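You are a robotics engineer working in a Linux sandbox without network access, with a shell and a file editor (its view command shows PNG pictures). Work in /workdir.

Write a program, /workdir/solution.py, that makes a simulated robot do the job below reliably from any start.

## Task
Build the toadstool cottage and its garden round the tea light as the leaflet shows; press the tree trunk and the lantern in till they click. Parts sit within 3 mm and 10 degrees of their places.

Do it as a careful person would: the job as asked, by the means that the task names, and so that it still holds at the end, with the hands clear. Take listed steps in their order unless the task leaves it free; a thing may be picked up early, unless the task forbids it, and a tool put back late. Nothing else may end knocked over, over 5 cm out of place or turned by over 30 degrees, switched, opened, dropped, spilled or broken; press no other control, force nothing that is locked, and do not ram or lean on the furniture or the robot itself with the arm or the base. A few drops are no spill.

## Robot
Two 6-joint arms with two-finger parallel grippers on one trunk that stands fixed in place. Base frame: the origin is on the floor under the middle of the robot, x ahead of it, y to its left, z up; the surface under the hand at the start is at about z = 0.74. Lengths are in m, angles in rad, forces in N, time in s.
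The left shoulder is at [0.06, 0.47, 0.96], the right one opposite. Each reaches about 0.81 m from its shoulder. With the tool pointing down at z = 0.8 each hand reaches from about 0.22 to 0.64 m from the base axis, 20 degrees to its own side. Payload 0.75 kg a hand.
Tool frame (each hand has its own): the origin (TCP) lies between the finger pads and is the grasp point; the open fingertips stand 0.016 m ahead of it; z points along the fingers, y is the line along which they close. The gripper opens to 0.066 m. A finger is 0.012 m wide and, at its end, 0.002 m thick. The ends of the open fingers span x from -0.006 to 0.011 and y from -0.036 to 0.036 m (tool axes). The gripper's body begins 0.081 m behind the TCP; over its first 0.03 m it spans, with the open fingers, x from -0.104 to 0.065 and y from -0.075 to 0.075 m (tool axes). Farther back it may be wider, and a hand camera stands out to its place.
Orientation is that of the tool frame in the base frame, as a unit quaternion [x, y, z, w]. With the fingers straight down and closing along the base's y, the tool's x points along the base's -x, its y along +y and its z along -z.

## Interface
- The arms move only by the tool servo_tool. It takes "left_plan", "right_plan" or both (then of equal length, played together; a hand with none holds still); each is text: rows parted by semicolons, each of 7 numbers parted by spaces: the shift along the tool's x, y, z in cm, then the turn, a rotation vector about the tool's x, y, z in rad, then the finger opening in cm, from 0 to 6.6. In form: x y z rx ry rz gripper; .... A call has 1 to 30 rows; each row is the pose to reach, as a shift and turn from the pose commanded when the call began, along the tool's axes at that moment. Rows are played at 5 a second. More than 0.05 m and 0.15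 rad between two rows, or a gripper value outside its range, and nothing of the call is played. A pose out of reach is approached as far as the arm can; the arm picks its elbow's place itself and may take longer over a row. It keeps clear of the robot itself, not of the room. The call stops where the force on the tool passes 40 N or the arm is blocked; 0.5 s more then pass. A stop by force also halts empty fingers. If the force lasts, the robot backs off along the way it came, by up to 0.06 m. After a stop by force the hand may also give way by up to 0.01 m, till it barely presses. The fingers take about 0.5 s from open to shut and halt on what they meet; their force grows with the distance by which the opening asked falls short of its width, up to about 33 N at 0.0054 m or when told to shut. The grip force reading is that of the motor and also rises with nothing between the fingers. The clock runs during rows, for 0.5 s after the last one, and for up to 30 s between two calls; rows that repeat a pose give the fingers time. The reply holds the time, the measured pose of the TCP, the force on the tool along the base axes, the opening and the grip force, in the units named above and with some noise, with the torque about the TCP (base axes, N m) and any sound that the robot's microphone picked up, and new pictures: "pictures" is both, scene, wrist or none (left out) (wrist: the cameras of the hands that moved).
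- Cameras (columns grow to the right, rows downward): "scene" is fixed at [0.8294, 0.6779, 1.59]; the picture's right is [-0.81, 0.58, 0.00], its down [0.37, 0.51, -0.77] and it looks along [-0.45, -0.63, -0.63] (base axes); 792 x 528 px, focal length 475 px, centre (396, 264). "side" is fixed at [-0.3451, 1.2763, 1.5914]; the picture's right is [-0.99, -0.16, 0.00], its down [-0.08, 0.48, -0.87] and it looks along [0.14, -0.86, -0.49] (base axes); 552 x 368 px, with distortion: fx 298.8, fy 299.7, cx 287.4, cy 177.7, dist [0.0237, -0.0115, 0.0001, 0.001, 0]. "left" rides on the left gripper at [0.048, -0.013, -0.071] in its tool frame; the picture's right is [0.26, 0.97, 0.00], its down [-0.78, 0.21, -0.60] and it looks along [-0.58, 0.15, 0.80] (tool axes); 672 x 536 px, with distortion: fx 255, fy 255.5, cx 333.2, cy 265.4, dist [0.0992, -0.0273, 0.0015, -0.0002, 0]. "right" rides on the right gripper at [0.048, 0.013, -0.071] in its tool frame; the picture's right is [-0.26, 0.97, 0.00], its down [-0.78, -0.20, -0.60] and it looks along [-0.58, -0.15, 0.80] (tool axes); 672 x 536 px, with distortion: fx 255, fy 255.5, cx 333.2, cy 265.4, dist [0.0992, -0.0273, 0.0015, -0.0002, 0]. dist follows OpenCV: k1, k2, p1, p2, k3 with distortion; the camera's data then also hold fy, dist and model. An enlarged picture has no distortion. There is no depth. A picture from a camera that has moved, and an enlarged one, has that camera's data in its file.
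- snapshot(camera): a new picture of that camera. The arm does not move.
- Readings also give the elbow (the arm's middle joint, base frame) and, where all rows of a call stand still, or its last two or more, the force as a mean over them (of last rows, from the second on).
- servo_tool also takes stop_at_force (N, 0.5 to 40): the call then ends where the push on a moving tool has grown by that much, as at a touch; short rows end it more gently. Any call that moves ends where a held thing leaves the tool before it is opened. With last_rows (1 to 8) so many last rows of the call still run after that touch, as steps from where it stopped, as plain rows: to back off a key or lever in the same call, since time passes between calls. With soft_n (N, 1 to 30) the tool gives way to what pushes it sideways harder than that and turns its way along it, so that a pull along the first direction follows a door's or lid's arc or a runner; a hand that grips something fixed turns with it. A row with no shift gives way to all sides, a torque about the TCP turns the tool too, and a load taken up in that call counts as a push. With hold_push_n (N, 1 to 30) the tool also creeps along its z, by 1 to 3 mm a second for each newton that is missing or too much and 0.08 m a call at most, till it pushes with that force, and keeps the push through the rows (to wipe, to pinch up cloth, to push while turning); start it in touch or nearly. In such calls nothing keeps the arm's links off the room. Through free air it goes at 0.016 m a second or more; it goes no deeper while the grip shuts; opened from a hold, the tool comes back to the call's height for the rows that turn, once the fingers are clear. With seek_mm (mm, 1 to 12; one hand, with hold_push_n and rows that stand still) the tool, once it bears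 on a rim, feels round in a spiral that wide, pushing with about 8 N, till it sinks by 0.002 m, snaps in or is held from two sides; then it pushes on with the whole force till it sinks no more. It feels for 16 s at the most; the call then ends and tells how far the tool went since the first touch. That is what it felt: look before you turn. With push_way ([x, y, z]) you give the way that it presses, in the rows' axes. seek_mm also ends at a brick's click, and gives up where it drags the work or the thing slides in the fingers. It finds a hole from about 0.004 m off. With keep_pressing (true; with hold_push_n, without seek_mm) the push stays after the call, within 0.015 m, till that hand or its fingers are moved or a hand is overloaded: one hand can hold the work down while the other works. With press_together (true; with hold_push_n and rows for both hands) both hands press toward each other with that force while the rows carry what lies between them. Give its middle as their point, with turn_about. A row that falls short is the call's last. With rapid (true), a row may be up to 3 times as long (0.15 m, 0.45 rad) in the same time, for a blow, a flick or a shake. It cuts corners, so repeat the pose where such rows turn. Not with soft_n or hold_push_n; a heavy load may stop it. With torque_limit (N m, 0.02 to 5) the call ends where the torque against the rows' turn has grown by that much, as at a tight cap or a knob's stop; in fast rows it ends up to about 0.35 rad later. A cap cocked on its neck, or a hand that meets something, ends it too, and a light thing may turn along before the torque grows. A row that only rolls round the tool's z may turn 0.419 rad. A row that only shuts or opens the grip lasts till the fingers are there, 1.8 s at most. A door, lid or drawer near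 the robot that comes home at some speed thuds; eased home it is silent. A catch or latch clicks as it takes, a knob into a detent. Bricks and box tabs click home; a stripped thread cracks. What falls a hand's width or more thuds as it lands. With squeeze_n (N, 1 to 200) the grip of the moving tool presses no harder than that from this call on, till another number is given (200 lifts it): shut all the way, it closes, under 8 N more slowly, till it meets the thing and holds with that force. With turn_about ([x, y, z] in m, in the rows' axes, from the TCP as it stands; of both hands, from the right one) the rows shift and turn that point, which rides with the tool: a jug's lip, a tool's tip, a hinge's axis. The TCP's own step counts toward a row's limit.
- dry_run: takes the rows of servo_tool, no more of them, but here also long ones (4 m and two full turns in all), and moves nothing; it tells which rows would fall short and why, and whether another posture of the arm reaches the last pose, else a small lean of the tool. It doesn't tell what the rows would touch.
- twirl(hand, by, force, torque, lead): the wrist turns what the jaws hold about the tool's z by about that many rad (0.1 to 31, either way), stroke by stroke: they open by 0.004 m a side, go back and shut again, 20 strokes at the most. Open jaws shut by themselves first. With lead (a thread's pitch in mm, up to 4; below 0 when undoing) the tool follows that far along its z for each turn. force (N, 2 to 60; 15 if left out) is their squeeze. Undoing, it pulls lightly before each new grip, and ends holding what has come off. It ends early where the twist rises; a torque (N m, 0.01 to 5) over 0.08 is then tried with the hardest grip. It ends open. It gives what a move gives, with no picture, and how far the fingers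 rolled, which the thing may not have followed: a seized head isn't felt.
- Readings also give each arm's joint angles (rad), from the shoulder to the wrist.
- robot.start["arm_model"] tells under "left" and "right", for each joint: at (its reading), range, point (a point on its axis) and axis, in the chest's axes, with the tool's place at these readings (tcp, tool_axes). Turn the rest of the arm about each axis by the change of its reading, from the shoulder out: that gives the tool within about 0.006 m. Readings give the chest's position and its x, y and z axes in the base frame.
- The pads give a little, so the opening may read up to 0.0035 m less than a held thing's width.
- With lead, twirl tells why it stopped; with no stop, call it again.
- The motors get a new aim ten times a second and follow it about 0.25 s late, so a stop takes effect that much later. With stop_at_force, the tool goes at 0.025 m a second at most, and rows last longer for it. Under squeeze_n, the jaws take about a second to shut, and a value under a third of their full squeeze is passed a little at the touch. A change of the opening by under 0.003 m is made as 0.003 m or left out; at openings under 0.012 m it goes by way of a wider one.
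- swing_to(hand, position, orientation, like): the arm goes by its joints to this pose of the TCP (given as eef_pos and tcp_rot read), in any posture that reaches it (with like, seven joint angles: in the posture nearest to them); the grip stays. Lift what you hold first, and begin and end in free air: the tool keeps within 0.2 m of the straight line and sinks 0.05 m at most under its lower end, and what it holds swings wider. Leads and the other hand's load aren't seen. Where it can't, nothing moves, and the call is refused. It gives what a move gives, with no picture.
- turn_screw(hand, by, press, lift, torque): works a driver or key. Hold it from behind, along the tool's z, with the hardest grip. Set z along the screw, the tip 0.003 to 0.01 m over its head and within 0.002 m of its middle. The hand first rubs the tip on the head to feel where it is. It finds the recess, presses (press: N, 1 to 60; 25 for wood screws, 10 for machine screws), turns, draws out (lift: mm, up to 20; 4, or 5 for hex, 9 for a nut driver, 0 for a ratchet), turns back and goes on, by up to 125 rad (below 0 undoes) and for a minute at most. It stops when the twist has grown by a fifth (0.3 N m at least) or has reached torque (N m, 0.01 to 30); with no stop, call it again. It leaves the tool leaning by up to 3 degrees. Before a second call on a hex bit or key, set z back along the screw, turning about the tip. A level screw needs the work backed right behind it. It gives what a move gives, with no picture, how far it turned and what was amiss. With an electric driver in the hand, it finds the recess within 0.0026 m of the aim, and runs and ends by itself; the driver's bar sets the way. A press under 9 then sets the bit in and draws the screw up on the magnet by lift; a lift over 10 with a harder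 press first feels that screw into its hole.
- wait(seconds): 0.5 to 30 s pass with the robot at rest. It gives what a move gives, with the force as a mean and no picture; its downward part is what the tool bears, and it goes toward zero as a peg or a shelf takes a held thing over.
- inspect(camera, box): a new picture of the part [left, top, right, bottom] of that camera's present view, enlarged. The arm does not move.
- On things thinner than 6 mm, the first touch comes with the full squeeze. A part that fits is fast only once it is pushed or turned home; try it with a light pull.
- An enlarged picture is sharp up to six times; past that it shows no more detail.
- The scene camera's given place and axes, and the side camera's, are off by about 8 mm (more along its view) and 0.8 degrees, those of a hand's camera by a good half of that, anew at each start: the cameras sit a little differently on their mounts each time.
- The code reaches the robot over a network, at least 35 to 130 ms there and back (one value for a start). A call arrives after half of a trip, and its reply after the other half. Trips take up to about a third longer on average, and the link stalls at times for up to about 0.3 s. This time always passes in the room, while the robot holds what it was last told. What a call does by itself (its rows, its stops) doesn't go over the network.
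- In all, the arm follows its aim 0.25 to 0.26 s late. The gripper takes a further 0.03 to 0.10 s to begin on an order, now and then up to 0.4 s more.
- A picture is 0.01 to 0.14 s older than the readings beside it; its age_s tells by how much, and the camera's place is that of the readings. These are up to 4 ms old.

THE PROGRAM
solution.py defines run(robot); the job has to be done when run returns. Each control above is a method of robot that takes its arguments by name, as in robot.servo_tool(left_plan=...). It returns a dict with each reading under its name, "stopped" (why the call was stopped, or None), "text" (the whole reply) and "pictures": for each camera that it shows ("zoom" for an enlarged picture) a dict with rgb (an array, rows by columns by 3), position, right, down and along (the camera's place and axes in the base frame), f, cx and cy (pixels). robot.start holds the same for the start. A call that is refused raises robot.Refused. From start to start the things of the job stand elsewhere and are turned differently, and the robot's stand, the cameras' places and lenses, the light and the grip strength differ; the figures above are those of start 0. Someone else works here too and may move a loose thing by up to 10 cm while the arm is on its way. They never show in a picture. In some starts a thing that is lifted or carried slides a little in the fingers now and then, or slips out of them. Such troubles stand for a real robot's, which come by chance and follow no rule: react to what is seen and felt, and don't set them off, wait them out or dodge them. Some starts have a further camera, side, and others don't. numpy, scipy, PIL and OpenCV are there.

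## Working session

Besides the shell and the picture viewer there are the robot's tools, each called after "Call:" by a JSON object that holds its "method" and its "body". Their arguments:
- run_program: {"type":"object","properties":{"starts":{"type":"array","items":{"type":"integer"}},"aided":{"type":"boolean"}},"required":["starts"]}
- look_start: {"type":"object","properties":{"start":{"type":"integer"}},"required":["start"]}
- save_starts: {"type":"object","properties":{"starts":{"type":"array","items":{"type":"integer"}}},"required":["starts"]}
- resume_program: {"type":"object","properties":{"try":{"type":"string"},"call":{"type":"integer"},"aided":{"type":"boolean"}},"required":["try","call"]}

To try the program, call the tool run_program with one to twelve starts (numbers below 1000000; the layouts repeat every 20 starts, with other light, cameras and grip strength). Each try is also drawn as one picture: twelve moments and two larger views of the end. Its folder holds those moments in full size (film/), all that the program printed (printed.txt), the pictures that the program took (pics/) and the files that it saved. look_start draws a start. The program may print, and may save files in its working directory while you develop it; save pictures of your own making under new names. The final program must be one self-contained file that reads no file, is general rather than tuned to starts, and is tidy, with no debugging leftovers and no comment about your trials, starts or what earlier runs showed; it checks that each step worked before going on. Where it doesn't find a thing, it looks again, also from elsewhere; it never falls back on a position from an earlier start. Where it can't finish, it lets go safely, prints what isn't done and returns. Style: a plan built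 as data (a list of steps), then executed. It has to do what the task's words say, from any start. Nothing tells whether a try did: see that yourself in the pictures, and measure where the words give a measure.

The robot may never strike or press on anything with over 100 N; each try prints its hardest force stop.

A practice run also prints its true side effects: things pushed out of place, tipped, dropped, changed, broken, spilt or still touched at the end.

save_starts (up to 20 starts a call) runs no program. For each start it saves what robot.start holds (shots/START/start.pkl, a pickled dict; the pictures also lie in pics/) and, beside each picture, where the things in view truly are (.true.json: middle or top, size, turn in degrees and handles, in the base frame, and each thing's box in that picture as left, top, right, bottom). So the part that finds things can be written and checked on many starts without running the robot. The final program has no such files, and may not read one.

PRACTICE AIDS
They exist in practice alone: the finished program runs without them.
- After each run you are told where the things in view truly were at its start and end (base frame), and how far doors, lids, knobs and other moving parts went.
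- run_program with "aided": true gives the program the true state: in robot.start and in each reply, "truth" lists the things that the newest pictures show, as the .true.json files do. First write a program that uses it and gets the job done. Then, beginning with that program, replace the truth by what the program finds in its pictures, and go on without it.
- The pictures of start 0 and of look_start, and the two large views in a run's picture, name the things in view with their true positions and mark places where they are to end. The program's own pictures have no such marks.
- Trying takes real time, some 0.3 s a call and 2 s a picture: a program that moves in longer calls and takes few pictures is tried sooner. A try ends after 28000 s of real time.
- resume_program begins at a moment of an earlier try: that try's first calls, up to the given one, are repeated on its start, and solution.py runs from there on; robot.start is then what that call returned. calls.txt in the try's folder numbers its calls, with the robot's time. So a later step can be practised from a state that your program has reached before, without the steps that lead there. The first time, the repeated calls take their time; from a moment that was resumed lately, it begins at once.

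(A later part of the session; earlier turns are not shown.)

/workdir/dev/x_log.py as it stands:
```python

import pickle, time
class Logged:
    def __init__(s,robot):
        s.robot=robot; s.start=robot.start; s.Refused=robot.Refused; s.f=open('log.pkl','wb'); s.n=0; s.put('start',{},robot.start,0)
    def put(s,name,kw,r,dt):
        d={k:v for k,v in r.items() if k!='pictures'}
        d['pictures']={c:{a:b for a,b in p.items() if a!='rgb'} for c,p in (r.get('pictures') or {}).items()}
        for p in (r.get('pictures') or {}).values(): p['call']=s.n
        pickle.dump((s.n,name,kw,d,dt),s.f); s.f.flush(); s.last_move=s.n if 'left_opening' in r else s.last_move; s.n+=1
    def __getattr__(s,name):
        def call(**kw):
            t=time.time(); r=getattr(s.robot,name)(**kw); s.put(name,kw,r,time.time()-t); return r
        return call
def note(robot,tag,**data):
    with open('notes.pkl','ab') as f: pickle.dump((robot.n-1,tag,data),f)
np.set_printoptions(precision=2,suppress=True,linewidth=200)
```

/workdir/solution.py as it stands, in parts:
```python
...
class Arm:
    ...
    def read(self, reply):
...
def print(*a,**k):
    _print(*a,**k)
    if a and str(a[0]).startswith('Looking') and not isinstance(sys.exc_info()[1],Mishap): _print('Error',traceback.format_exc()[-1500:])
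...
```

```bash
cd /workdir && ls && ls runs | tail -15 && grep -a "SURVEY\|Looking\|Once\|SURPRISE" runs/029_start*/printed.txt | cut -c1-220 | head -80
```

```text
dev
pics
runs
shots
solution.py
src
start0
028_start90
028_start91
029_start102
029_start105
029_start106
029_start111
029_start92
029_start93
029_start94
029_start95
029_start96
029_start97
029_start98
029_start99
good
runs/029_start102/printed.txt:[32] SURVEY 100 new: 21 lack [] moved []
runs/029_start102/printed.txt:Looking anew, as the spot is not where it was expected.
runs/029_start102/printed.txt:[376] SURVEY 101 new: [('spot', [558.0, 219.0, 6.0], 62)] lack [] moved []
runs/029_start102/printed.txt:[486] SURPRISE the spot lies otherwise than it seemed
runs/029_start102/printed.txt:[992] SURVEY 102 new: [] lack [] moved []
runs/029_start105/printed.txt:[32] SURVEY 100 new: 21 lack [] moved []
runs/029_start105/printed.txt:Looking anew, as the window is not where it was expected.
runs/029_start105/printed.txt:[204] SURVEY 101 new: [('window', [547.0, 282.0, 10.0], 1)] lack [] moved []
runs/029_start105/printed.txt:[860] SURVEY 102 new: [] lack [] moved []
runs/029_start106/printed.txt:[32] SURVEY 100 new: 21 lack [] moved []
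runs/029_start106/printed.txt:Looking anew, as the window is not where it was expected.
runs/029_start106/printed.txt:[244] SURVEY 101 new: [('window', [531.0, 161.0, 11.0], 1)] lack [] moved []
runs/029_start106/printed.txt:Looking anew, as the left arm was stopped: stopped in row 3 (left hand): the held thing left the tool; the commanded pose is now the measured one.
runs/029_start106/printed.txt:[714] SURVEY 102 new: [('small tier', [551.0, -54.0, 84.0], 0)] lack [] moved []
runs/029_start106/printed.txt:[909] SURVEY 103 new: [] lack [] moved [('block', 1.7), ('window', 1.7), ('window', 1.6), ('roof', 1.9), ('spot', 2.1), ('spot', 2.0), ('spot', 2.2), ('spot', 2.1), ('trunk', 1.6), ('large t
runs/029_start111/printed.txt:[32] SURVEY 100 new: 21 lack [] moved []
runs/029_start111/printed.txt:Looking anew, as the spot is not where it was expected.
runs/029_start111/printed.txt:[316] SURVEY 101 new: [('spot', [550.0, 232.0, 9.0], 93)] lack [] moved [('rack', 1.9)]
runs/029_start111/printed.txt:Looking anew, as the right arm was stopped: stopped in row 14 (right hand): the held thing left the tool; the commanded pose is now the measured one.
runs/029_start111/printed.txt:[659] SURVEY 102 new: [('medium tier', [626.0, -59.0, -2.0], 180)] lack [] moved []
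runs/029_start111/printed.txt:[686] SURPRISE the medium tier lies otherwise than it seemed
runs/029_start111/printed.txt:Looking anew, as the right arm was stopped: stopped in row 4 (right hand): the held thing left the tool; the commanded pose is now the measured one.
runs/029_start111/printed.txt:[755] SURVEY 103 new: [('medium tier', [399.0, -291.0, 8.0], 0)] lack [] moved []
runs/029_start111/printed.txt:[1010] SURVEY 104 new: [] lack [] moved [('tea light', 1.6), ('wall', 1.6), ('window', 1.6), ('window', 2.0), ('roof', 2.1), ('spot', 2.3), ('spot', 2.5), ('spot', 2.1), ('spot', 2.8), ('med
runs/029_start92/printed.txt:[32] SURVEY 100 new: 21 lack [] moved []
runs/029_start92/printed.txt:Looking anew, as the lantern is not where it was expected.
runs/029_start92/printed.txt:[744] SURVEY 101 new: [('lantern', [369.0, 33.0, 7.0], 87)] lack [] moved []
runs/029_start92/printed.txt:[821] SURVEY 102 new: [] lack [] moved []
runs/029_start93/printed.txt:[32] SURVEY 100 new: 21 lack [] moved []
runs/029_start93/printed.txt:Looking anew, as the spot is not where it was expected.
runs/029_start93/printed.txt:[362] SURVEY 101 new: [('spot', [550.0, 244.0, 9.0], 95)] lack [] moved []
runs/029_start93/printed.txt:Once more, as a pose is out of reach.
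runs/029_start93/printed.txt:Looking anew, as a pose is out of reach.
runs/029_start93/printed.txt:[918] SURVEY 102 new: [('small tier', [550.0, -54.0, 84.0], 0)] lack [] moved [('block', 1.7), ('roof', 1.5), ('spot', 1.6), ('spot', 1.7), ('spot', 1.7), ('spot', 1.6)]
runs/029_start93/printed.txt:[1129] SURVEY 103 new: [('block', [515.0, -289.0, 7.0], 1)] lack [] moved [('spot', 1.6), ('spot', 1.6)]
runs/029_start94/printed.txt:[32] SURVEY 100 new: 21 lack [] moved []
runs/029_start94/printed.txt:Looking anew, as the wall is not where it was expected.
runs/029_start94/printed.txt:[113] SURVEY 101 new: [('wall', [367.0, 176.0, 25.0], 0)] lack [] moved [('block', 1.6)]
runs/029_start94/printed.txt:[845] SURVEY 102 new: [] lack [] moved []
runs/029_start95/printed.txt:[32] SURVEY 100 new: 21 lack [] moved []
runs/029_start95/printed.txt:Looking anew, as the wall is not where it was expected.
runs/029_start95/printed.txt:[95] SURVEY 101 new: [('rack', [570.0, -227.0, 7.0], 2), ('wall', [633.0, 270.0, 21.0], 10)] lack [] moved [('rack', 1.9)]
runs/029_start95/printed.txt:Looking anew, as the right arm was stopped: stopped in row 13 (right hand): the held thing left the tool; the commanded pose is now the measured one.
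runs/029_start95/printed.txt:[863] SURVEY 102 new: [('fence', [485.0, -125.0, 4.0], 94)] lack [] moved [('block', 2.6)]
runs/029_start95/printed.txt:[1036] SURVEY 103 new: [] lack [] moved [('fence', 1.7)]
runs/029_start96/printed.txt:[32] SURVEY 100 new: 21 lack [] moved []
runs/029_start96/printed.txt:Looking anew, as the tea light is not where it was expected.
runs/029_start96/printed.txt:[62] SURVEY 101 new: [('tea light', [442.0, 467.0, 7.0], 1)] lack [] moved []
runs/029_start96/printed.txt:[917] SURVEY 102 new: [] lack [] moved [('rack', 2.1)]
runs/029_start97/printed.txt:[32] SURVEY 100 new: 21 lack [] moved []
runs/029_start97/printed.txt:Once more, as the spot has shifted in the fingers.
runs/029_start97/printed.txt:Once more, as the spot has shifted in the fingers.
runs/029_start97/printed.txt:Once more, as the spot has shifted in the fingers.
runs/029_start97/printed.txt:Once more, as the fence has shifted in the fingers.
runs/029_start97/printed.txt:[963] SURVEY 101 new: [] lack [] moved []
runs/029_start98/printed.txt:[32] SURVEY 100 new: 21 lack [] moved []
runs/029_start98/printed.txt:Looking anew, as the small tier is not where it was expected.
runs/029_start98/printed.txt:[570] SURVEY 101 new: [('small tier', [437.0, 204.0, 12.0], 0)] lack [] moved []
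runs/029_start98/printed.txt:Once more, as a pose is out of reach.
runs/029_start98/printed.txt:[852] SURVEY 102 new: [('block', [495.0, -289.0, 7.0], 1)] lack [] moved [('window', 1.6), ('roof', 1.6), ('spot', 1.8), ('spot', 2.0), ('spot', 1.7), ('spot', 1.9)]
runs/029_start99/printed.txt:[32] SURVEY 100 new: 21 lack [] moved []
runs/029_start99/printed.txt:[799] SURVEY 101 new: [] lack [] moved [('trunk', 1.8), ('large tier', 1.7), ('medium tier', 1.7), ('small tier', 1.7), ('lantern', 1.6)]
```

```bash
cd /workdir && cat dev/mk.py && wc -l src/*.py
```

```text
import glob,sys
src=''.join(open(f).read() for f in sorted(glob.glob('/workdir/src/*.py')))
if len(sys.argv)>1: src+=open('/workdir/dev/x_log.py').read()+''.join(open(f).read() for f in sys.argv[1:])
open('/workdir/solution.py','w').write(src); compile(src,'s','exec'); print(len(src.splitlines()),'lines')
    94 src/a_geom.py
   188 src/b_shape.py
   165 src/c_view.py
   234 src/d_parts.py
   147 src/e_fit.py
   172 src/f_kinematics.py
    26 src/g_hand.py
   265 src/h_arm.py
   339 src/i_world.py
   281 src/j_plan.py
   211 src/k_crew.py
   425 src/l_work.py
  2547 total
```

```bash
cd /workdir && cp -r src dev/src_c12 && dev/py dev/mk.py && sed -n 1,450p solution.py
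```

```text
2547 lines
from contextlib import suppress
from dataclasses import dataclass, replace
from functools import cache, cached_property
from itertools import product

import cv2
import numpy as np
from scipy import ndimage
from scipy.spatial import ConvexHull
from scipy.spatial.transform import Rotation

MM = 0.001
DEG = np.pi / 180
UP = np.array([0.0, 0.0, 1.0])


# ---------------------------------------------------------------- rigid motions

def norm(v):
    return np.linalg.norm(v, axis=-1)


def unit(v):
    v = np.asarray(v, float)
    return v / np.maximum(norm(v), 1e-12)[..., None]


def turn(vector):
    return cv2.Rodrigues(np.asarray(vector, float))[0]


def turn_vector(R):
    return Rotation.from_matrix(R).as_rotvec()


def angle_between(a, b):
    return np.arccos(np.clip(np.sum(unit(a) * unit(b), axis=-1), -1, 1))


def rot_x(a):
    return turn([a, 0, 0])


def rot_y(a):
    return turn([0, a, 0])


def rot_z(a):
    return turn([0, 0, a])


def shortest_turn(a, b):
    """The least rotation that takes direction a to direction b."""
    axis = np.cross(a, b)
    if norm(axis) < 1e-9:
        axis = np.cross(a, [0.6, 0.48, 0.64])
    return turn(unit(axis) * angle_between(a, b))


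def pose(R=None, p=(0, 0, 0)):
    T = np.eye(4)
    if R is not None:
        T[:3, :3] = R
    T[:3, 3] = p
    return T


def inverse(T):
    return pose(T[:3, :3].T, -T[:3, :3].T @ T[:3, 3])


def apply(T, points):
    return np.asarray(points) @ T[:3, :3].T + T[:3, 3]


def shifted(T, shift):
    return pose(T[:3, :3], T[:3, 3] + shift)


def nudged(T, step):
    """T turned about its own origin by step[:3] and shifted by step[3:], both in world axes."""
    return pose(turn(step[:3]) @ T[:3, :3], T[:3, 3] + step[3:])


def difference(T, T0):
    """The step that nudges T0 to T."""
    return np.r_[turn_vector(T[:3, :3] @ T0[:3, :3].T), T[:3, 3] - T0[:3, 3]]


def certainty(turn_sigma, shift_sigma):
    """Information matrix of a pose that is known to these standard deviations."""
    return np.diag(np.r_[np.ones(3) / np.square(turn_sigma), np.ones(3) / np.square(shift_sigma)])


# ---------------------------------------------------------------- shapes: unions of convex pieces

@dataclass
class Piece:
    colour: str
    points: np.ndarray
    normals: np.ndarray = None      # of the planes that bound it; a flat mark has none
    facing: np.ndarray = None       # a flat mark shows only to this side

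    def moved(self, R=None, p=(0, 0, 0)):
        R = np.eye(3) if R is None else R
        return Piece(self.colour, self.points @ R.T + p,
                     *(None if v is None else v @ R.T for v in (self.normals, self.facing)))


def circle(count):
    a = np.arange(count) * 2 * np.pi / count
    return np.c_[np.cos(a), np.sin(a)]


def hull_normals(points):
    normals = ConvexHull(points).equations[:, :3]
    return normals[np.unique(np.round(normals, 2) + 0.0, axis=0, return_index=True)[1]]


def rounded(corners, steps=3):
    """A profile from corners (radius, height, fillet), each fillet replaced by a curve."""
    c = np.array(corners, float)
    around = np.vstack([[0, c[0, 1]], c[:, :2], [0, c[-1, 1]]])
    out = []
    for before, corner, after, fillet in zip(around, around[1:], around[2:], c[:, 2]):
        a, b = corner + unit(before - corner) * fillet, corner + unit(after - corner) * fillet
        for t in np.linspace(0, 1, steps + 1) if fillet else [0]:
            weights = np.array([(1 - t) ** 2, 1.414 * t * (1 - t), t * t])
            out.append(weights @ [a, corner, b] / weights.sum())
    return np.array(out)


def lathe(colour, corners, stretch=0, count=40):
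    """A convex body of revolution about z; stretch draws its two halves apart along y."""
    def spin(profile, n):
        ring = circle(n)
        points = np.vstack([np.c_[ring * r, np.full(n, z)] for r, z in profile])
        return np.vstack([points + [0, stretch, 0], points - [0, stretch, 0]]) if stretch else points
    profile = rounded(corners)
    return Piece(colour, spin(profile, count), hull_normals(spin(rounded(corners, 1), 12 + 8 * (profile[:, 0].max() > 20))))


def block(colour, low, high, fillet=0.0):
    """A box with rounded edges."""
    signs = np.array([[x, y, z] for x in (-1, 1) for y in (-1, 1) for z in (-1, 1)])
    ball = unit([[x, y, z] for x in (0, 0.5, 1) for y in (0, 0.5, 1) for z in (0, 0.5, 1) if max(x, y, z) == 1])
    middle, half = (np.add(low, high)) / 2, np.abs(np.subtract(high, low)) / 2
    corner = half - fillet + (ball * fillet if fillet else np.zeros((1, 3)))
    sides = [v for v in np.ndindex(3, 3, 3) if 0 < np.abs(np.subtract(v, 1)).sum() <= (2 if fillet else 1)]
    return Piece(colour, middle + (signs[:, None] * corner).reshape(-1, 3), unit(np.subtract(sides, 1)))


def solid(colour, points):
    points = np.array(points, float)
    return Piece(colour, points, hull_normals(points))


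def mark(colour, outline):
    """A flat convex mark in the plane z = 0 that faces up."""
    return Piece(colour, np.c_[outline, np.zeros(len(outline))], facing=UP)


def disc(colour, radius):
    return mark(colour, circle(24) * radius)


class Shape:
    """A rigid thing, given by pieces in millimetres and kept in metres."""

    def __init__(self, pieces):
        self.pieces = pieces
        self.colours = np.array([p.colour for p in pieces])
        self.points = np.vstack([p.points for p in pieces]) * MM
        self.bounds = np.cumsum([0] + [len(p.points) for p in pieces])
        self.solids = np.array([i for i, p in enumerate(pieces) if p.normals is not None])
        bodies = [pieces[i] for i in self.solids]
        self.normals = np.vstack([p.normals for p in bodies])
        self.offsets = np.concatenate([(p.points @ p.normals.T).max(0) for p in bodies]) * MM
        self.first_plane = np.cumsum([0] + [len(p.normals) for p in bodies])[:-1]
        self.low, self.high = self.points.min(0), self.points.max(0)
        self.centre = (self.low + self.high) / 2
        self.radius = norm(self.points - self.centre).max()

    @cached_property
    def wire(self):
        """Points along the edges of the solid pieces, a few millimetres apart."""
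        lines = []
        for piece in (self.pieces[i] for i in self.solids):
            corners = piece.points[ConvexHull(piece.points).simplices]
            a, b = corners.reshape(-1, 3), np.roll(corners, 1, axis=1).reshape(-1, 3)
            counts = (norm(b - a) // 2).astype(int) + 1
            share = (np.arange(counts.sum()) - np.repeat(np.cumsum(counts) - counts, counts)) / np.repeat(counts, counts)
            lines.append(np.repeat(a, counts, axis=0) + np.repeat(b - a, counts, axis=0) * share[:, None])
        points = np.vstack(lines)
        return points[np.unique(np.round(points / 2).astype(int) @ [1, 1000, 1000000], return_index=True)[1]] * MM

    def distance(self, points):
        """A lower bound of each point's distance from the shape, negative inside."""
        return np.maximum.reduceat(points @ self.normals.T - self.offsets, self.first_plane, axis=1).min(1)

    def entries(self, eye, points):
        """For each ray from the eye through a point and each solid piece: where it enters (1 at the point), or inf."""
        slope = ((points - eye) @ self.normals.T).astype(np.float32)
        slope[slope == 0] = 1e-12
        t = (self.offsets - self.normals @ eye).astype(np.float32) / slope
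        enter = np.maximum.reduceat(np.where(slope < 0, t, 0), self.first_plane, axis=1)
        leave = np.minimum.reduceat(np.where(slope > 0, t, np.inf), self.first_plane, axis=1)
        return np.where(enter < leave, enter, np.inf)

    def outline(self, T, spacing):
        """Points on the visible outlines of the pieces; T is the shape's pose in the camera's frame.

        Gives the points and the outward normals of their planes of sight, both in the shape's frame, and their pieces.
        """
        seen = apply(T, self.points)
        flat = (seen[:, :2] / np.maximum(seen[:, 2:], 1e-3)).astype(np.float32)
        eye = inverse(T)[:3, 3]
        first, second, share, owner = [], [], [], []
        for i, piece in enumerate(self.pieces):
            lo, hi = self.bounds[i:i + 2]
            if piece.facing is not None and piece.facing @ unit(eye - self.points[lo]) < 0.25:
                continue
            a = lo + cv2.convexHull(flat[lo:hi] * 1000, returnPoints=False)[:, 0]
            b = np.roll(a, -1)
            ends = np.cumsum(norm(flat[b] - flat[a]))
            count = int(np.clip(ends[-1] / spacing, 8, 160))
            along = (np.arange(count) + 0.5) / count * ends[-1]
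            k = np.minimum(np.searchsorted(ends, along), len(a) - 1)
            first.append(a[k])
            second.append(b[k])
            share.append(1 - (ends[k] - along) / np.maximum(norm(flat[b[k]] - flat[a[k]]), 1e-9))
            owner.append(np.full(count, i))
        first, second, share, owner = map(np.concatenate, (first, second, share, owner))
        edge = self.points[second] - self.points[first]
        points = self.points[first] + edge * share[:, None]
        outward = unit(np.cross(edge, points - eye))
        entry = self.entries(eye, points + outward * 0.4 * MM)
        entry[owner[:, None] == self.solids] = np.inf
        nearest = entry.min(1)
        beside = np.where(np.isfinite(nearest), self.solids[entry.argmin(1)], -1)
        is_mark = ~np.isin(owner, self.solids)
        hidden = (nearest - 1) * norm(points - eye) < np.where(is_mark, -4 * MM, -0.5 * MM)
        keep = ~hidden & ((beside < 0) | (self.colours[beside] != self.colours[owner]))
        return points[keep], outward[keep], owner[keep]


class Body:
    """A shape at a pose in the world."""

    def __init__(self, shape, T):
        self.shape, self.T = shape, T

    @property
    def centre(self):
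        return apply(self.T, self.shape.centre)

    def distance(self, points, limit):
        """The least distance of these points from the body, up to the limit."""
        points = (points - self.T[:3, 3]) @ self.T[:3, :3]
        points = points[((points > self.shape.low - limit) & (points < self.shape.high + limit)).all(1)]
        return min(self.shape.distance(points).min(), limit) if len(points) else limit

    def gap(self, other, limit):
        """The room between two bodies, up to the limit; negative where they overlap."""
        if norm(self.centre - other.centre) > self.shape.radius + other.shape.radius + limit:
            return limit
        return min(self.distance(apply(other.T, other.shape.wire), limit), other.distance(apply(self.T, self.shape.points), limit))

    def hides(self, eye, points):
        rays = points - eye
        t = np.clip(np.sum((self.centre - eye) * rays, 1) / np.sum(rays * rays, 1), 0, 1)
        near = norm(eye + rays * t[:, None] - self.centre) < self.shape.radius
        if near.any():
            back = inverse(self.T)
            entry = self.shape.entries(apply(back, eye), apply(back, points[near])).min(1)
            near[near] = (entry - 1) * norm(rays[near]) < -1.0 * MM
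        return near


def corners(*bodies):
    return np.vstack([apply(body.T, body.shape.points) for body in bodies])


# ---------------------------------------------------------------- pictures
# The world frame lies in the top of the cutting mat, along the lines of its grid.

CELL = 10 * MM


def given_pose(picture):
    axes = np.array([picture["right"], picture["down"], picture["along"]]).T
    return pose(Rotation.from_matrix(axes).as_matrix(), picture["position"])


class View:
    """A picture and the pose T of its camera."""

    def __init__(self, picture, T):
        self.rgb, self.T, self.given = picture["rgb"], T, given_pose(picture)
        self.size = np.array(self.rgb.shape[1::-1])
        self.lens = picture.get("dist")
        self.focal = np.array([picture["f"], picture.get("fy", picture["f"])])
        self.middle = np.array([picture["cx"], picture["cy"]]) - ((0.4, 0.0) if self.lens is None else 0.4)
        self.balance = np.ones(3)       # gains that bring the mat to its usual colour
        self.screens = []               # bodies that hide things in this picture alone: the robot's fingers
        self.tints = ()                 # of the light that may fall on what the picture is taken for
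        self.blurs = {}

    def colours(self, pixels, step):
        """The balanced colours at these pixels, smooth enough to be sampled in such steps."""
        level = int(np.clip(np.round(np.log2(step / 0.7)), 0, 3))
        if level not in self.blurs:
            self.blurs[level] = cv2.GaussianBlur(self.rgb * np.uint16(64), (0, 0), (0.6, 0.9, 1.6, 3.0)[level])
        return sample(self.blurs[level], pixels) * np.float32(self.balance / 64)

    @property
    def eye(self):
        return self.T[:3, 3]

    def pixels(self, seen):
        """Where points in the camera's frame show."""
        depth = np.maximum(seen[..., 2], 1e-4)
        x, y = seen[..., 0] / depth, seen[..., 1] / depth
        if self.lens is not None:
            k1, k2, p1, p2, k3 = self.lens
            r2 = np.minimum(x * x + y * y, 3.2)
            k = 1 + r2 * (k1 + r2 * (k2 + r2 * k3))
            x, y = x * k + 2 * p1 * x * y + p2 * (r2 + 2 * x * x), y * k + p1 * (r2 + 2 * y * y) + 2 * p2 * x * y
        return np.clip(np.stack([x, y], -1) * self.focal + self.middle, -9999, 9999)

    def project(self, points):
        return self.pixels((points - self.eye) @ self.T[:3, :3])

    def shows(self, pixels, margin=2):
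        return ((pixels >= margin) & (pixels <= self.size - 1 - margin)).all(-1)

    def rays(self, pixels):
        flat = (np.reshape(pixels, (-1, 2)) - self.middle) / self.focal
        if self.lens is not None:
            flat = cv2.undistortPointsIter(flat[:, None], np.eye(3), np.array(self.lens), None, None, (3, 30, 1e-7))[:, 0]
        return unit(np.c_[flat, np.ones(len(flat))] @ self.T[:3, :3].T)

    def on_level(self, pixels, z):
        rays = self.rays(pixels)
        return self.eye + rays * ((z - self.eye[2]) / np.minimum(rays[:, 2], -1e-3))[:, None]

    def level_map(self, xs, ys, z):
        """The pixel of each point of a level raster; rows follow xs and columns ys."""
        R = self.T[:3, :3].astype(np.float32)
        seen = (np.float32(xs - self.eye[0])[:, None, None] * R[0] + np.float32(ys - self.eye[1])[:, None] * R[1]
                + np.float32(z - self.eye[2]) * R[2])
        return self.pixels(seen).astype(np.float32)


def sample(image, pixels, method=cv2.INTER_LINEAR):
    return cv2.remap(image, np.asarray(pixels, np.float32), None, method, borderMode=cv2.BORDER_REPLICATE)


# ---------------------------------------------------------------- where a camera is, from the grid of the mat

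def grid_marks(view):
    """Points on the grid's lines as the view's present pose lays them out.

    Columns: x, y, the axis across the line, pixels per millimetre across it, the mat's colour beside it.
    """
    xs, ys = (view.eye[k] + np.arange(-0.45, 0.45, CELL) for k in (0, 1))
    coarse = view.level_map(xs, ys, 0)
    scale = np.maximum(norm(np.gradient(coarse, axis=0)), norm(np.gradient(coarse, axis=1))) / 10
    sharp = view.shows(coarse) & (scale > 0.6)
    sharp &= sample(view.rgb, coarse, cv2.INTER_NEAREST).sum(2) > 150
    if sharp.sum() < 4:
        return np.zeros((0, 7))
    step, i, j = 0.4 * MM, *np.nonzero(sharp)
    lines = [np.arange(v[k.min()] - CELL, v[k.max()] + CELL, step) for v, k in ((xs, i), (ys, j))]
    image, shrink = view.rgb.astype(np.float32), np.median(scale[sharp]) * 0.4
    if shrink > 1.5:
        image = cv2.GaussianBlur(image, (0, 0), 0.35 * shrink)
    found = []
    for axis in (0, 1):
        across, along = lines[axis], lines[1 - axis][::2]
        pixels = view.level_map(across, along, 0) if axis == 0 else view.level_map(along, across, 0).swapaxes(0, 1)
        colour = cv2.GaussianBlur(sample(image, pixels, cv2.INTER_CUBIC), (0, 0), sigmaX=1.1, sigmaY=1.0)[:, ::3]
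        pixels, along = pixels[:, ::3], along[::3]
        light = np.log(colour.sum(2).clip(30))
        middle, before, after, beside = light[6:-6], light[:-12], light[12:], (colour[:-12] + colour[12:]) / 2
        ridge, bend = middle - np.maximum(before, after), 2 * middle - light[4:-8] - light[8:-4]
        red, green, blue = np.moveaxis(beside, 2, 0)
        good = (ridge > 0.025) & (np.abs(before - after) < 0.8 * ridge) & view.shows(pixels[6:-6], 5)
        good &= (blue > 0.82 * red) & (blue > 0.92 * green) & (blue < 1.6 * red) & (red + green + blue > 150)
        i, j = np.nonzero(good[1:-1] & (bend[1:-1] > bend[:-2]) & (bend[1:-1] >= bend[2:]))
        a, b, c = bend[i, j], bend[i + 1, j], bend[i + 2, j]
        place = np.c_[across[i + 7] + step * 0.5 * (a - c) / (a - 2 * b + c - 1e-9), along[j]]
        tangent = unit(pixels[i + 7, np.minimum(j + 1, len(along) - 1)] - pixels[i + 7, np.maximum(j - 1, 0)])
        normal = pixels[i + 8, j] - pixels[i + 7, j]
        sharpness = np.abs(tangent[:, 0] * normal[:, 1] - tangent[:, 1] * normal[:, 0]) * MM / step
        marks = np.c_[place[:, ::1 - 2 * axis], np.full(len(i), axis), sharpness, beside[i + 1, j]]
        found.append(marks[sharpness > 0.55])
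    marks = np.vstack(found)
    blueness = marks[:, 6] / marks[:, 4]        # the mat is the bluest thing with lines, whatever the camera's cast
    marks = marks[blueness > 0.89 * np.percentile(np.r_[blueness, 1.0], 80)]
    return marks[np.random.default_rng(0).permutation(len(marks))[:4000]]


def fit_grid(view, doubt):
    """The camera's pose from the grid, up to whole cells: (pose, information, the mat's colour), or None.

    The fit starts in the clearest patch and takes in marks as soon as it can tell which line they lie on.
    doubt gives the standard deviations of the view's present turn and height.
    """
    marks = grid_marks(view)
    axis, rows = marks[:, 2].astype(int), np.arange(len(marks))
    if min((axis == 0).sum(), (axis == 1).sum()) < 25:
        return None
    sights = np.c_[marks[:, :2], np.zeros(len(marks))] - view.eye
    noise = np.hypot(0.06 * MM, 0.2 * MM / marks[:, 3])
    patch = np.unique(np.floor(marks[:, :2] / 0.03), axis=0, return_inverse=True)[1].ravel()
    phase = np.zeros((patch.max() + 1, 2), complex)
    np.add.at(phase, (patch, axis), np.exp(2j * np.pi * marks[rows, axis] / CELL) * np.minimum(marks[:, 3], 1.5))
    prior, best = certainty(doubt[0], np.array([0.02, 0.02, doubt[1]])), None
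    for seed in np.argsort(-np.abs(phase).min(1))[:4]:
        T = first = pose(p=view.eye - np.r_[np.angle(phase[seed]) / (2 * np.pi) * CELL, 0])
        spread = np.where(patch == seed, 0, 1.0)
        for round_ in range(14):
            rays = sights @ T[:3, :3].T
            reach = rays * (-T[2, 3] / rays[:, 2])[:, None]
            miss = (T[axis, 3] + reach[rows, axis] + CELL / 2) % CELL - CELL / 2
            slope = np.eye(3)[axis] - np.outer(rays[rows, axis] / rays[:, 2], UP)
            J = np.c_[np.cross(reach, slope), slope]
            if round_:
                spread = np.sum(J @ covariance * J, 1)
            loose = noise ** 2 + 4 * spread + (round_ < 4) * (1.2 * MM * 0.55 ** round_) ** 2
            weight = 0.2 * (spread < (0.6 * MM) ** 2) / noise ** 2 / (1 + miss ** 2 / (4 * loose)) ** 2
            information = J.T @ (J * weight[:, None])
            covariance = np.linalg.inv(information + prior)
            step = -covariance @ (J.T @ (weight * miss) + prior @ difference(T, first))
            T = nudged(T, step)
            if round_ > 4 and np.abs(step[3:]).max() < 0.003 * MM:
                break
        fits = np.abs(miss) < 2.5 * noise + 0.1 * MM
        share = min(fits[axis == 0].mean(), fits[axis == 1].mean())
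        if best is None or share > best[0]:
            best = share, T, information, np.median(marks[fits, 4:], axis=0) if fits.any() else None
        if share > 0.7:
            break
    share, T, information, colour = best
    cells = np.r_[np.round((view.eye - T[:3, 3])[:2] / CELL), 0]
    return (pose(T[:3, :3] @ view.T[:3, :3], T[:3, 3] + cells * CELL), information, colour) if share > 0.55 else None

# ---------------------------------------------------------------- the kit, in millimetres from the middle of each foot
```

```bash
cd /workdir && cat > /tmp/lint.py <<'E'
import ast,re,collections
s=open('/workdir/solution.py').read()
t=ast.parse(s)
defs=collections.Counter(); uses=collections.Counter()
for n in ast.walk(t):
    if isinstance(n,(ast.FunctionDef,ast.ClassDef)): defs[n.name]+=1
    if isinstance(n,ast.Name):
        if isinstance(n.ctx,ast.Load): uses[n.id]+=1
    if isinstance(n,ast.Attribute):
        if isinstance(n.ctx,ast.Load): uses[n.attr]+=1
        else: defs['.'+n.attr]+=1
for n in t.body:
    if isinstance(n,ast.Assign):
        for x in ast.walk(n):
            if isinstance(x,ast.Name) and isinstance(x.ctx,ast.Store): defs[x.id]+=1
    if isinstance(n,(ast.Import,ast.ImportFrom)):
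        for a in n.names: defs[(a.asname or a.name).split('.')[0]]+=1
for d in defs:
    k=d.lstrip('.')
    if not uses[k] and not k.startswith('__'): print('unused',d, len(re.findall(r'\b'+k+r'\b',s)))
# unused locals and args
for f in ast.walk(t):
    if isinstance(f,ast.FunctionDef):
        st={x.id for x in ast.walk(f) if isinstance(x,ast.Name) and isinstance(x.ctx,ast.Store)}|{a.arg for a in f.args.args}
        ld={x.id for x in ast.walk(f) if isinstance(x,ast.Name) and isinstance(x.ctx,ast.Load)}
        u=[x for x in st-ld if x not in('self','_')]
        if u: print('local',f.name,u)
L=s.splitlines()
print('max len',max(map(len,L)), sum(len(l)>120 for l in L))
for i,l in enumerate(L,1):
    if re.search(r'print\(|open\(|imwrite|truth|pickle|TODO|debug',l): print(i,l.strip()[:160])
E
dev/py /tmp/lint.py
```

```text
unused on_level 1
local confine ['share']
max len 155 86
2510 print(f"Once more, as {mishap}.")
2538 print(f"Looking anew, as {mishap}.")
2547 print(f"Not done: {', '.join(undone)}." if undone else "The cottage and its garden are built.")
```

```bash
cd /workdir && sed -n 450,1030p solution.py | cut -c1-170 | head -330
```

```text
LAWN_TOP = 20.0
PLINTH = np.array([12.0, 24.0])
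TREE_HOLE, LANTERN_HOLE = (20.0, -54.0), (-26.0, -62.0)
FENCE_PLACES = [((-34.0, 62.0), -28 * DEG), ((-42.0, -18.0), 0.0)]
SPOT_LEAN = 28 * DEG


def ring_of(piece, count):
    return [piece.moved(rot_z(2 * np.pi * k / count)) for k in range(count)]


def hole(radius, x, y, z):
    return disc("hole", radius).moved(p=(x, y, z))


def base_shape():
    fence_holes = [np.r_[place, 0] + rot_z(yaw) @ [0, y, 0] for place, yaw in FENCE_PLACES for y in (-14, 14)]
    stones = [(-27, 24, 0.0), (-38, 22, 0.31), (-49, 25, -0.16)]
    return Shape([lathe("brown", [(61, 0, 0), (61, 8.6, 1)], 35, 64), lathe("lawn", [(58, 8, 0), (58, LAWN_TOP, 3.9)], 35, 64),
                  block("stone", (*(PLINTH - 20.3), 17), (*(PLINTH + 20.3), 26), 2)]
                 + [hole(2.32, x, y, 19.2) for x, y, _ in fence_holes]
                 + [hole(2.82, *place, 19.2) for place in (TREE_HOLE, LANTERN_HOLE)]
                 + [mark("stone", circle(24) * (4.1, 6.8)).moved(rot_z(yaw), (x, y, 20.4)) for x, y, yaw in stones])


def light_shape():
    return Shape([lathe("white", [(15, 0, 0.3), (15, 16.4, 0.7)]),
                  lathe("flame", [(2.14, 16.4, 0), (3.9, 22, 0), (2.85, 26.6, 0), (0.68, 31.1, 0)], count=16)])


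def wall_shape():
    """The door's slot faces -x, the windows' slots face along y."""
    def side(slot, sill):
        return [block("cream", (21, -28.1, 0), (28.1, 28.1, sill), 1.5),
                block("cream", (21, slot, 0), (28.1, 28.1, 50), 1.5), block("cream", (21, -slot, 0), (28.1, -28.1, 50), 1.5)]
    sides = [side(0, 50)[:1], side(10, 22), side(11.1, 6.4), side(10, 22)]
    return Shape([piece.moved(rot_z(k * 90 * DEG)) for k, pieces in enumerate(sides) for piece in pieces])


def panel(colour, half_width, core, height):
    """Two faces, square to x, with a groove between them for the wall."""
    face = block(colour, (4.05, -half_width, 0), (7, half_width, height), 1.1)
    return ring_of(face, 2) + [block(colour, (-4.5, -core, 0), (4.5, core, height), 0.4)]


def on_face(piece, y, z):
    return piece.moved(rot_y(90 * DEG) @ rot_z(90 * DEG), (7.3, y, z))


def door_shape():
    return Shape(panel("brown", 14, 10.4, 35.5) + [on_face(disc("yellow", 4.3), 0, 27.4), on_face(disc("yellow", 2.4), 9, 14.7)])


def window_shape():
    panes = [block("yellow", (x * 6.5, y, z - 3.2), (x * 7.35, y * 9, z + 3.2)) for x in (-1, 1) for y in (-1, 1) for z in (6.05, 14.5)]
    return Shape(panel("blue", 13, 9.4, 20.5) + panes)


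def roof_shape():
    profile = [(45.4, 0), (46.1, 2.5), (45.45, 7), (43, 13), (38.1, 19), (31.5, 24), (23.4, 28), (7, 31)]
    return Shape([lathe("red", [(r, z, 0) for r, z in profile], count=56), lathe("brown", [(7.5, 30, 0), (7.5, 50, 0.8)], count=24)]
                 + ring_of(disc("hole", 2.4).moved(rot_y(SPOT_LEAN), (26.5, 0, 25.6)), 4))


def peg(colour, radius, length):
    return lathe(colour, [(radius - 0.9, 0, 0), (radius, 1.3, 0), (radius, length, 0)], count=16)


def spot_shape():
    return Shape([peg("wood", 1.96, 12), lathe("white", [(8.3, 11.75, 1.76), (8.3, 20.1, 2.98)], count=32)])


def trunk_shape():
    return Shape([peg("wood", 2.5, 11.5), lathe("brown", [(7.7, 11, 0.5), (6.7, 30.9, 0.5)], count=24),
                  lathe("wood", [(2, 30, 0), (2, 71.5, 0), (1.06, 72.8, 0)], count=16)])


def tier_shape(colour, skirt, cone, lobe, bore):
    """skirt: radius and height of the solid foot; lobe: how far the nine lobes reach, their radius and height."""
    reach, radius, height = lobe
    lobes = ring_of(lathe(colour, [(radius, 0, 1), (radius, height, 2.5)], count=16).moved(p=(reach - radius, 0, 0)), 9)
    pieces = [lathe(colour, [(skirt[0], 0, 1), (*skirt, 2)], count=27), lathe(colour, [(r, z, 0) for r, z in cone], count=27)]
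    return Shape(pieces + lobes + ([hole(2.6, 0, 0, cone[-1][1] - 0.4)] if bore else []))


def fence_shape():
    """It runs along y."""
    posts = [block("white", (-3.57, y - 4.36, 9.3), (3.57, y + 4.36, 36.2), 2.7) for y in (-14, 0, 14)]
    rails = [block("white", (-2, -19.95, z - 2.24), (2, 19.95, z + 2.24), 1) for z in (17.3, 27.4)]
    return Shape(posts + rails + [peg("wood", 1.96, 10).moved(p=(0, y, 0)) for y in (-14, 14)])


def lantern_shape():
    return Shape([peg("wood", 2.5, 11.5), lathe("iron", [(6.07, 11.15, 0.5), (6.07, 16.3, 1.5)], count=24),
                  lathe("iron", [(3.2, 16, 0), (3.2, 38.5, 0)], count=16),
                  lathe("yellow", [(6.36, 38.1, 0.5), (6.97, 51.4, 0)], count=24),
                  lathe("iron", [(8.6, 51.4, 0.3), (2.6, 57.2, 0)], count=24)])


@dataclass
class Kind:
    shape: Shape
    paint: str              # by which it is looked for
    count: int
    turns: int              # how often it repeats itself round its z axis
    rests: list             # those of its own directions that may point down when it lies about
    grips: list = ()        # the point between the fingertips, the axis they close along, its width, a cost
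    mistakes: list = ()     # motions about its middle after which it looks much the same
    firm_grips: list = ()   # in which the fingers bear on a shoulder when they press
    odd_grips: list = ()    # that only serve to pick it up from where it has fallen
    leans: list = ()        # directions that may point down when it is let go, and from which it tips onto its foot
    reversible: bool = False    # whether it is the same upside down

    @property
    def layovers(self):
        """The ways in which it may be put down: things on pegs lie, the others stand."""
        return [rest for rest in self.rests if rest[0]][-1:] if "wood" in self.shape.colours else [FOOT]

    @property
    def makeshifts(self):
        """Worse ways in which it may be put down."""
        return self.leans or [rest for rest in self.rests if rest not in (FOOT, *self.layovers)]

    @property
    def tilts(self):
        """Directions of its own, any of which may point down when it has fallen against something."""
        counts = {polar: max(round(12 * np.sin(polar) / self.turns), 1) for polar in np.arange(20, 180, 22) * DEG}
        return [tuple(rot_z(2 * np.pi * k / count / self.turns) @ rot_y(polar) @ FOOT) for polar, count in counts.items() for k in range(count)]

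    def upright(self, T):
        return T @ pose(rot_x(np.pi), 2 * self.shape.centre) if self.reversible and T[2, 2] < 0 else T

    def settled(self, T):
        """The pose on the mat into which it sinks when it is let go at T."""
        rests = [T[:3, :3] @ rot_z(2 * np.pi * k / self.turns) @ unit(rest) for rest in self.rests for k in range(self.turns)]
        points = apply(T, self.shape.points)
        lowest = points[points[:, 2].argmin()]
        T = pose(shortest_turn(min(rests, key=UP.dot), -UP), lowest) @ shifted(T, -lowest)
        return shifted(T, -UP * apply(T, self.shape.points)[:, 2].min())

    def nearest(self, goal, T):
        """Of the poses that look like the goal, the one that is nearest to T."""
        M = goal[:3, :3].T @ T[:3, :3]
        yaw, period = np.arctan2(M[1, 0] - M[0, 1], M[0, 0] + M[1, 1]), 2 * np.pi / self.turns
        return goal @ pose(rot_z(yaw if self.turns == ROUND else np.round(yaw / period) * period))

    @cached_property
    def painted(self):
        return Shape([piece for piece in self.shape.pieces if piece.colour == self.paint])

    @cached_property
    def grasps(self):
        return grasps_from(self, self.grips)

    @cached_property
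    def firm_grasps(self):
        return grasps_from(self, self.firm_grips or self.grips)

    @cached_property
    def all_grasps(self):
        return grasps_from(self, [*self.grips, *((*grip, cost + 2) for *grip, cost in self.odd_grips)])


ROUND = 36
FOOT, HEAD, FACE, BACK, EDGE, OTHER_EDGE = (0, 0, -1), (0, 0, 1), (1, 0, 0), (-1, 0, 0), (0, 1, 0), (0, -1, 0)
TIER_LEANS = [(0.7, 0, -1), (1.6, 0, -1), (2.7, 0, -1)]
HALF_TURN, CUBE_TURNS = [pose(rot_z(np.pi))], [pose(R) for R in Rotation.create_group("O").as_matrix()]
TIER_FLIP = [pose(rot_x(np.pi), (0, 0, -5 * MM))]


def across(*levels, period=10, cost=0.0):
    """Grips across the axis of a round thing, each given by its height and the width there."""
    return [((0, 0, z), rot_z(a * DEG)[:, 1], width, cost) for z, width in levels for a in range(0, period, 10)]


def panel_grips(height, aside, width):
    return ([((0, y, height - 4), FACE, 14, abs(y) * 0.03) for y in (-aside, 0, aside)]
            + [((0, 0, z), EDGE, width, 1.5) for z in (height - 4, height / 2)])


def odd_panel_grips(height, width):
    sides = -width / 2 + 4, 0, width / 2 - 4
    return ([((0, y, z), FACE, 14, 0.0) for y in sides for z in (4, height / 2, height - 4)]
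            + [((x, 0, z), EDGE, width, 0.0) for x in (-4, 4) for z in (4, height / 2, height - 4)]
            + [((x, y, height / 2), HEAD, height, 0.0) for x in (-3, 3) for y in (-6, 0, 6)])


def lengthwise(length, cost=0.0):
    """Grips on the two ends of a round thing."""
    return [((0, 0, length / 2), axis, length, cost) for axis in (HEAD, FOOT)]


WALL_GRIPS = ([((0, 0, 14), EDGE, 56.2, 0.0)]
              + [((x, 0, z), EDGE, 56.2, 0.3) for x in (-18, 18) for z in (24, 42)]
              + [((0, y, z), FACE, 56.2, 0.3) for y in (-19, 19) for z in (24, 42)] + [((24.55, 0, 44), FACE, 7.1, 1.0)])
FENCE_GRIPS = ([((0, y, 31.5), FACE, 7.1, abs(y) * 0.02) for y in (-14, 0, 14)]
               + [((x, 0, 28), EDGE, 39.9, 0.5 + abs(x) * 0.2) for x in (-2.5, 0, 2.5)])
ODD_FENCE_GRIPS = ([((0, y, z), FACE, 7.1, 0.0) for y in (-14, 0, 14) for z in (14, 23)] + [((0, y, 4), FACE, 3.9, 1.0) for y in (-14, 14)]
                   + [((x, 0, 17.3), EDGE, 39.9, 0.0) for x in (-2.5, 0, 2.5)] + [((x, 0, 22.75), HEAD, 26.9, 0.0) for x in (-2, 2)])
POST_GRIPS = across((21, 6.4))
LANTERN_GRIPS = across((16, 12.1), (45, 13.5), (53, 17)) + POST_GRIPS + lengthwise(57.2, 1.5)
SPOT_GRIPS = across((17, 16.6)) + across((14, 16.6), cost=0.5) + across((6, 3.9), cost=1.5)

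KINDS = {
    "base": Kind(base_shape(), "lawn", 1, 1, [FOOT], mistakes=HALF_TURN),
    "roof": Kind(roof_shape(), "red", 1, 4, [FOOT], across((45, 15), period=90)),
    "rack": Kind(Shape([block("rack", (-16, -93.2, 0), (16, 93.2, 14), 1)]), "rack", 2, 2, [FOOT]),
    "block": Kind(Shape([block("rack", (-17, -17.5, 0), (17, 17.5, 14), 1)]), "rack", 1, 4, [FOOT]),
    "wall": Kind(wall_shape(), "cream", 1, 1, [FOOT, FACE, BACK, EDGE, OTHER_EDGE], WALL_GRIPS, CUBE_TURNS),
    "tea light": Kind(light_shape(), "flame", 1, ROUND, [FOOT, FACE], across((13, 30), (9, 30))),
    "large tier": Kind(tier_shape("dark green", (22, 8.3), [(20.4, 7), (12, 14.5), (4, 15.7)], (23.4, 8.5, 8.6), True),
                       "dark green", 1, 9, [FOOT, (0.4, 0, 1)], across((6.5, 46), period=40), TIER_FLIP,
                       odd_grips=lengthwise(15.7), leans=TIER_LEANS),
    "medium tier": Kind(tier_shape("green", (17.1, 8.2), [(15.9, 7), (7.8, 13.6), (3.8, 15)], (18.3, 5.8, 8.6), True),
                        "green", 1, 9, [FOOT, (0.5, 0, 1)], across((6.5, 36), period=40), TIER_FLIP,
                        odd_grips=lengthwise(15), leans=TIER_LEANS),
    "small tier": Kind(tier_shape("light green", (12.1, 7.8), [(11.2, 7), (3.35, 23.3), (2, 24.3)], (13.3, 3.6, 8.6), False),
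                       "light green", 1, 9, [FOOT, (1, 0, 0.55)], across((6.5, 26.5), period=40),
                       odd_grips=lengthwise(24.3) + across((3, 26.5), period=40), leans=TIER_LEANS[:1]),
    "window": Kind(window_shape(), "blue", 2, 2, [FOOT, FACE, EDGE], panel_grips(20.5, 6, 26),
                   odd_grips=odd_panel_grips(20.5, 26), reversible=True),
    "door": Kind(door_shape(), "brown", 1, 1, [FOOT, BACK, FACE, EDGE, OTHER_EDGE], panel_grips(35.5, 7, 28), HALF_TURN,
                 odd_grips=odd_panel_grips(35.5, 28)),
    "trunk": Kind(trunk_shape(), "brown", 1, ROUND, [FOOT, FACE], across((28, 13.8), (22, 14.4)),
                  odd_grips=across((5, 5), (15, 15.2), (38, 4), (50, 4), (65, 4))),
    "fence": Kind(fence_shape(), "white", 2, 2, [FOOT, FACE], FENCE_GRIPS, odd_grips=ODD_FENCE_GRIPS),
    "lantern": Kind(lantern_shape(), "yellow", 1, ROUND, [(1, 0, -0.063), FOOT], LANTERN_GRIPS,
                    firm_grips=POST_GRIPS, odd_grips=across((5, 5), (30, 6.4))),
    "spot": Kind(spot_shape(), "white", 4, ROUND, [FOOT, HEAD, FACE, (1, 0, -0.55)], SPOT_GRIPS,
                 odd_grips=lengthwise(20.1) + across((3, 3.9))),
}

# ---------------------------------------------------------------- colours

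MAT_COLOUR = np.array([138.0, 145.0, 155.0])
# least and most log brightness, log(red / green), log(green / blue), spread of these two
PAINTS = {
    "mat": (4.3, 5.5, -0.04, -0.055, 0.022), "table": (4.8, 5.55, 0.039, 0.141, 0.016),
    "white": (4.5, 5.8, 0.0, 0.0, 0.02), "stone": (4.5, 5.5, 0.02, 0.05, 0.02), "cream": (4.0, 5.8, 0.074, 0.115, 0.03),
    "dark": (0.0, 4.25, 0.0, 0.0, 0.06), "hole": (0.0, 4.1, 0.0, 0.15, 0.5), "iron": (0.0, 4.5, -0.005, -0.06, 0.06),
    "lawn": (4.3, 5.4, -0.284, 0.42, 0.05), "dark green": (3.7, 5.0, -0.525, 0.298, 0.06),
    "green": (3.7, 5.1, -0.505, 0.365, 0.06), "light green": (3.7, 5.1, -0.45, 0.418, 0.06),
    "blue": (3.4, 5.5, -0.295, -0.235, 0.06), "red": (3.9, 5.1, 0.845, 0.055, 0.12),
    "flame": (4.3, 5.3, 0.27, 0.63, 0.09), "yellow": (4.2, 5.45, 0.12, 0.63, 0.09),
    "brown": (3.3, 4.95, 0.3, 0.2, 0.06), "wood": (3.9, 5.4, 0.16, 0.26, 0.06), "rack": (4.2, 5.4, 0.215, 0.27, 0.05),
}
TINTS = [(-0.12, 0.19), (0.25, 0.02)]       # the most that the lawn and the roof throw on things near them


def tones(colours):
    logs = np.log(np.maximum(colours, 0) + np.float32(12))
    return logs.mean(-1), logs[..., 0] - logs[..., 1], logs[..., 1] - logs[..., 2]


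def unlikeness(tone, paint, tints=()):
    """How far these tones lie from the paint, in standard deviations, when light with these tints may fall on it."""
    light, warm, green = tone
    least, most, warm0, green0, spread = paint
    warm, green = warm - warm0, green - green0
    apart = plain = warm ** 2 + green ** 2
    for a, b in tints:
        along, full = warm * a + green * b, a * a + b * b
        share = np.clip(along / full, 0, 1)
        apart = np.minimum(apart, plain - 0.94 * share * (2 * along - share * full))
    outside = np.maximum(np.maximum(least - light, light - most), 0) / 0.08
    return np.sqrt(apart / (spread ** 2 + (1.6 * np.exp(-light)) ** 2) + outside ** 2)


# ---------------------------------------------------------------- fitting shapes to pictures

@dataclass
class Edges:
    """The outline points of a body that a view can show, and the edges found near them."""
    points: np.ndarray
    outward: np.ndarray
    offset: np.ndarray      # of the edge from the point, along outward
    quality: np.ndarray     # from 0 to 1
    pixel: np.ndarray       # the size of a pixel there
    owner: np.ndarray

    @property
    def support(self):
        return self.quality / (1 + (self.offset / np.hypot(0.35 * MM, 0.7 * self.pixel)) ** 4)


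def visible_outline(view, body, others, spacing):
    """The points of the body's outline that the view shows, their outward normals and their pieces, or None."""
    seen = inverse(view.T) @ body.T
    if apply(seen, body.shape.centre)[2] < 0.02:
        return None
    points, outward, owner = body.shape.outline(seen, spacing / view.focal[0])
    points, outward = apply(body.T, points), outward @ body.T[:3, :3].T
    clear = view.shows(view.project(points), 6) & ((points - view.eye) @ view.T[:3, 2] > 0.02)
    for other in [*others, *view.screens]:
        if other is not body and clear.any():
            clear[clear] = ~other.hides(view.eye, points[clear])
    return (points[clear], outward[clear], owner[clear]) if clear.sum() >= 4 else None


def find_edges(view, body, reach, others=(), spacing=5):
    outline = visible_outline(view, body, others, spacing)
    if outline is None:
        return None
    points, outward, owner = outline
    pixels = view.project(points)
    along = unit(view.project(points + np.cross(outward, unit(points - view.eye)) * MM) - pixels)
    across = np.c_[along[:, 1], -along[:, 0]]
    gain = np.sum(across * (view.project(points + outward * MM) - pixels), 1) / MM
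    across, gain = across * np.sign(gain)[:, None], np.maximum(np.abs(gain), 1)
    span = max(reach * np.median(gain), 2.5)
    step = max(span / 12, 0.7)
    places = np.arange(-int(span / step) - 6, int(span / step) + 7) * step
    lines = pixels[:, None] + across[:, None] * places[:, None]
    profile = sum(view.colours(lines + along[:, None] * k * max(step, 1.5), step) for k in (-1, 0, 1)) / 3
    tone = tones(profile)
    colours = body.shape.colours[owner]
    apart = unlikeness(tone, np.array([PAINTS[c] for c in colours]).T[..., None], view.tints)
    count = len(places) - 10
    inner = sum(apart[:, k:k + count] for k in (1, 2, 3)) / 3
    outer = sum(apart[:, k:k + count] for k in (7, 8, 9)) / 3
    change = (profile[:, 6:-4] - profile[:, 4:-6])
    change = norm(change - 0.5 * change.mean(2, keepdims=True))
    contrast = change / (np.exp(tone[0][:, 5:-5]) + 40)
    peak = (change[:, 1:-1] > change[:, :-2]) & (change[:, 1:-1] >= change[:, 2:])
    painted = (0.5 + 0.5 * np.clip((outer - inner) / (1.0 + 0.5 * inner), -0.9, 1)) / (1 + (inner / 5) ** 4)
    quality = (painted * contrast ** 2 / (contrast ** 2 + 0.015 ** 2))[:, 1:-1] * peak
    rank = quality * (contrast[:, 1:-1] + 0.02) ** 0.3 / (1 + (places[6:-6] / span) ** 2)
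    i, k = np.arange(len(points)), rank.argmax(1)
    a, b, c = change[i, k], change[i, k + 1], change[i, k + 2]
```

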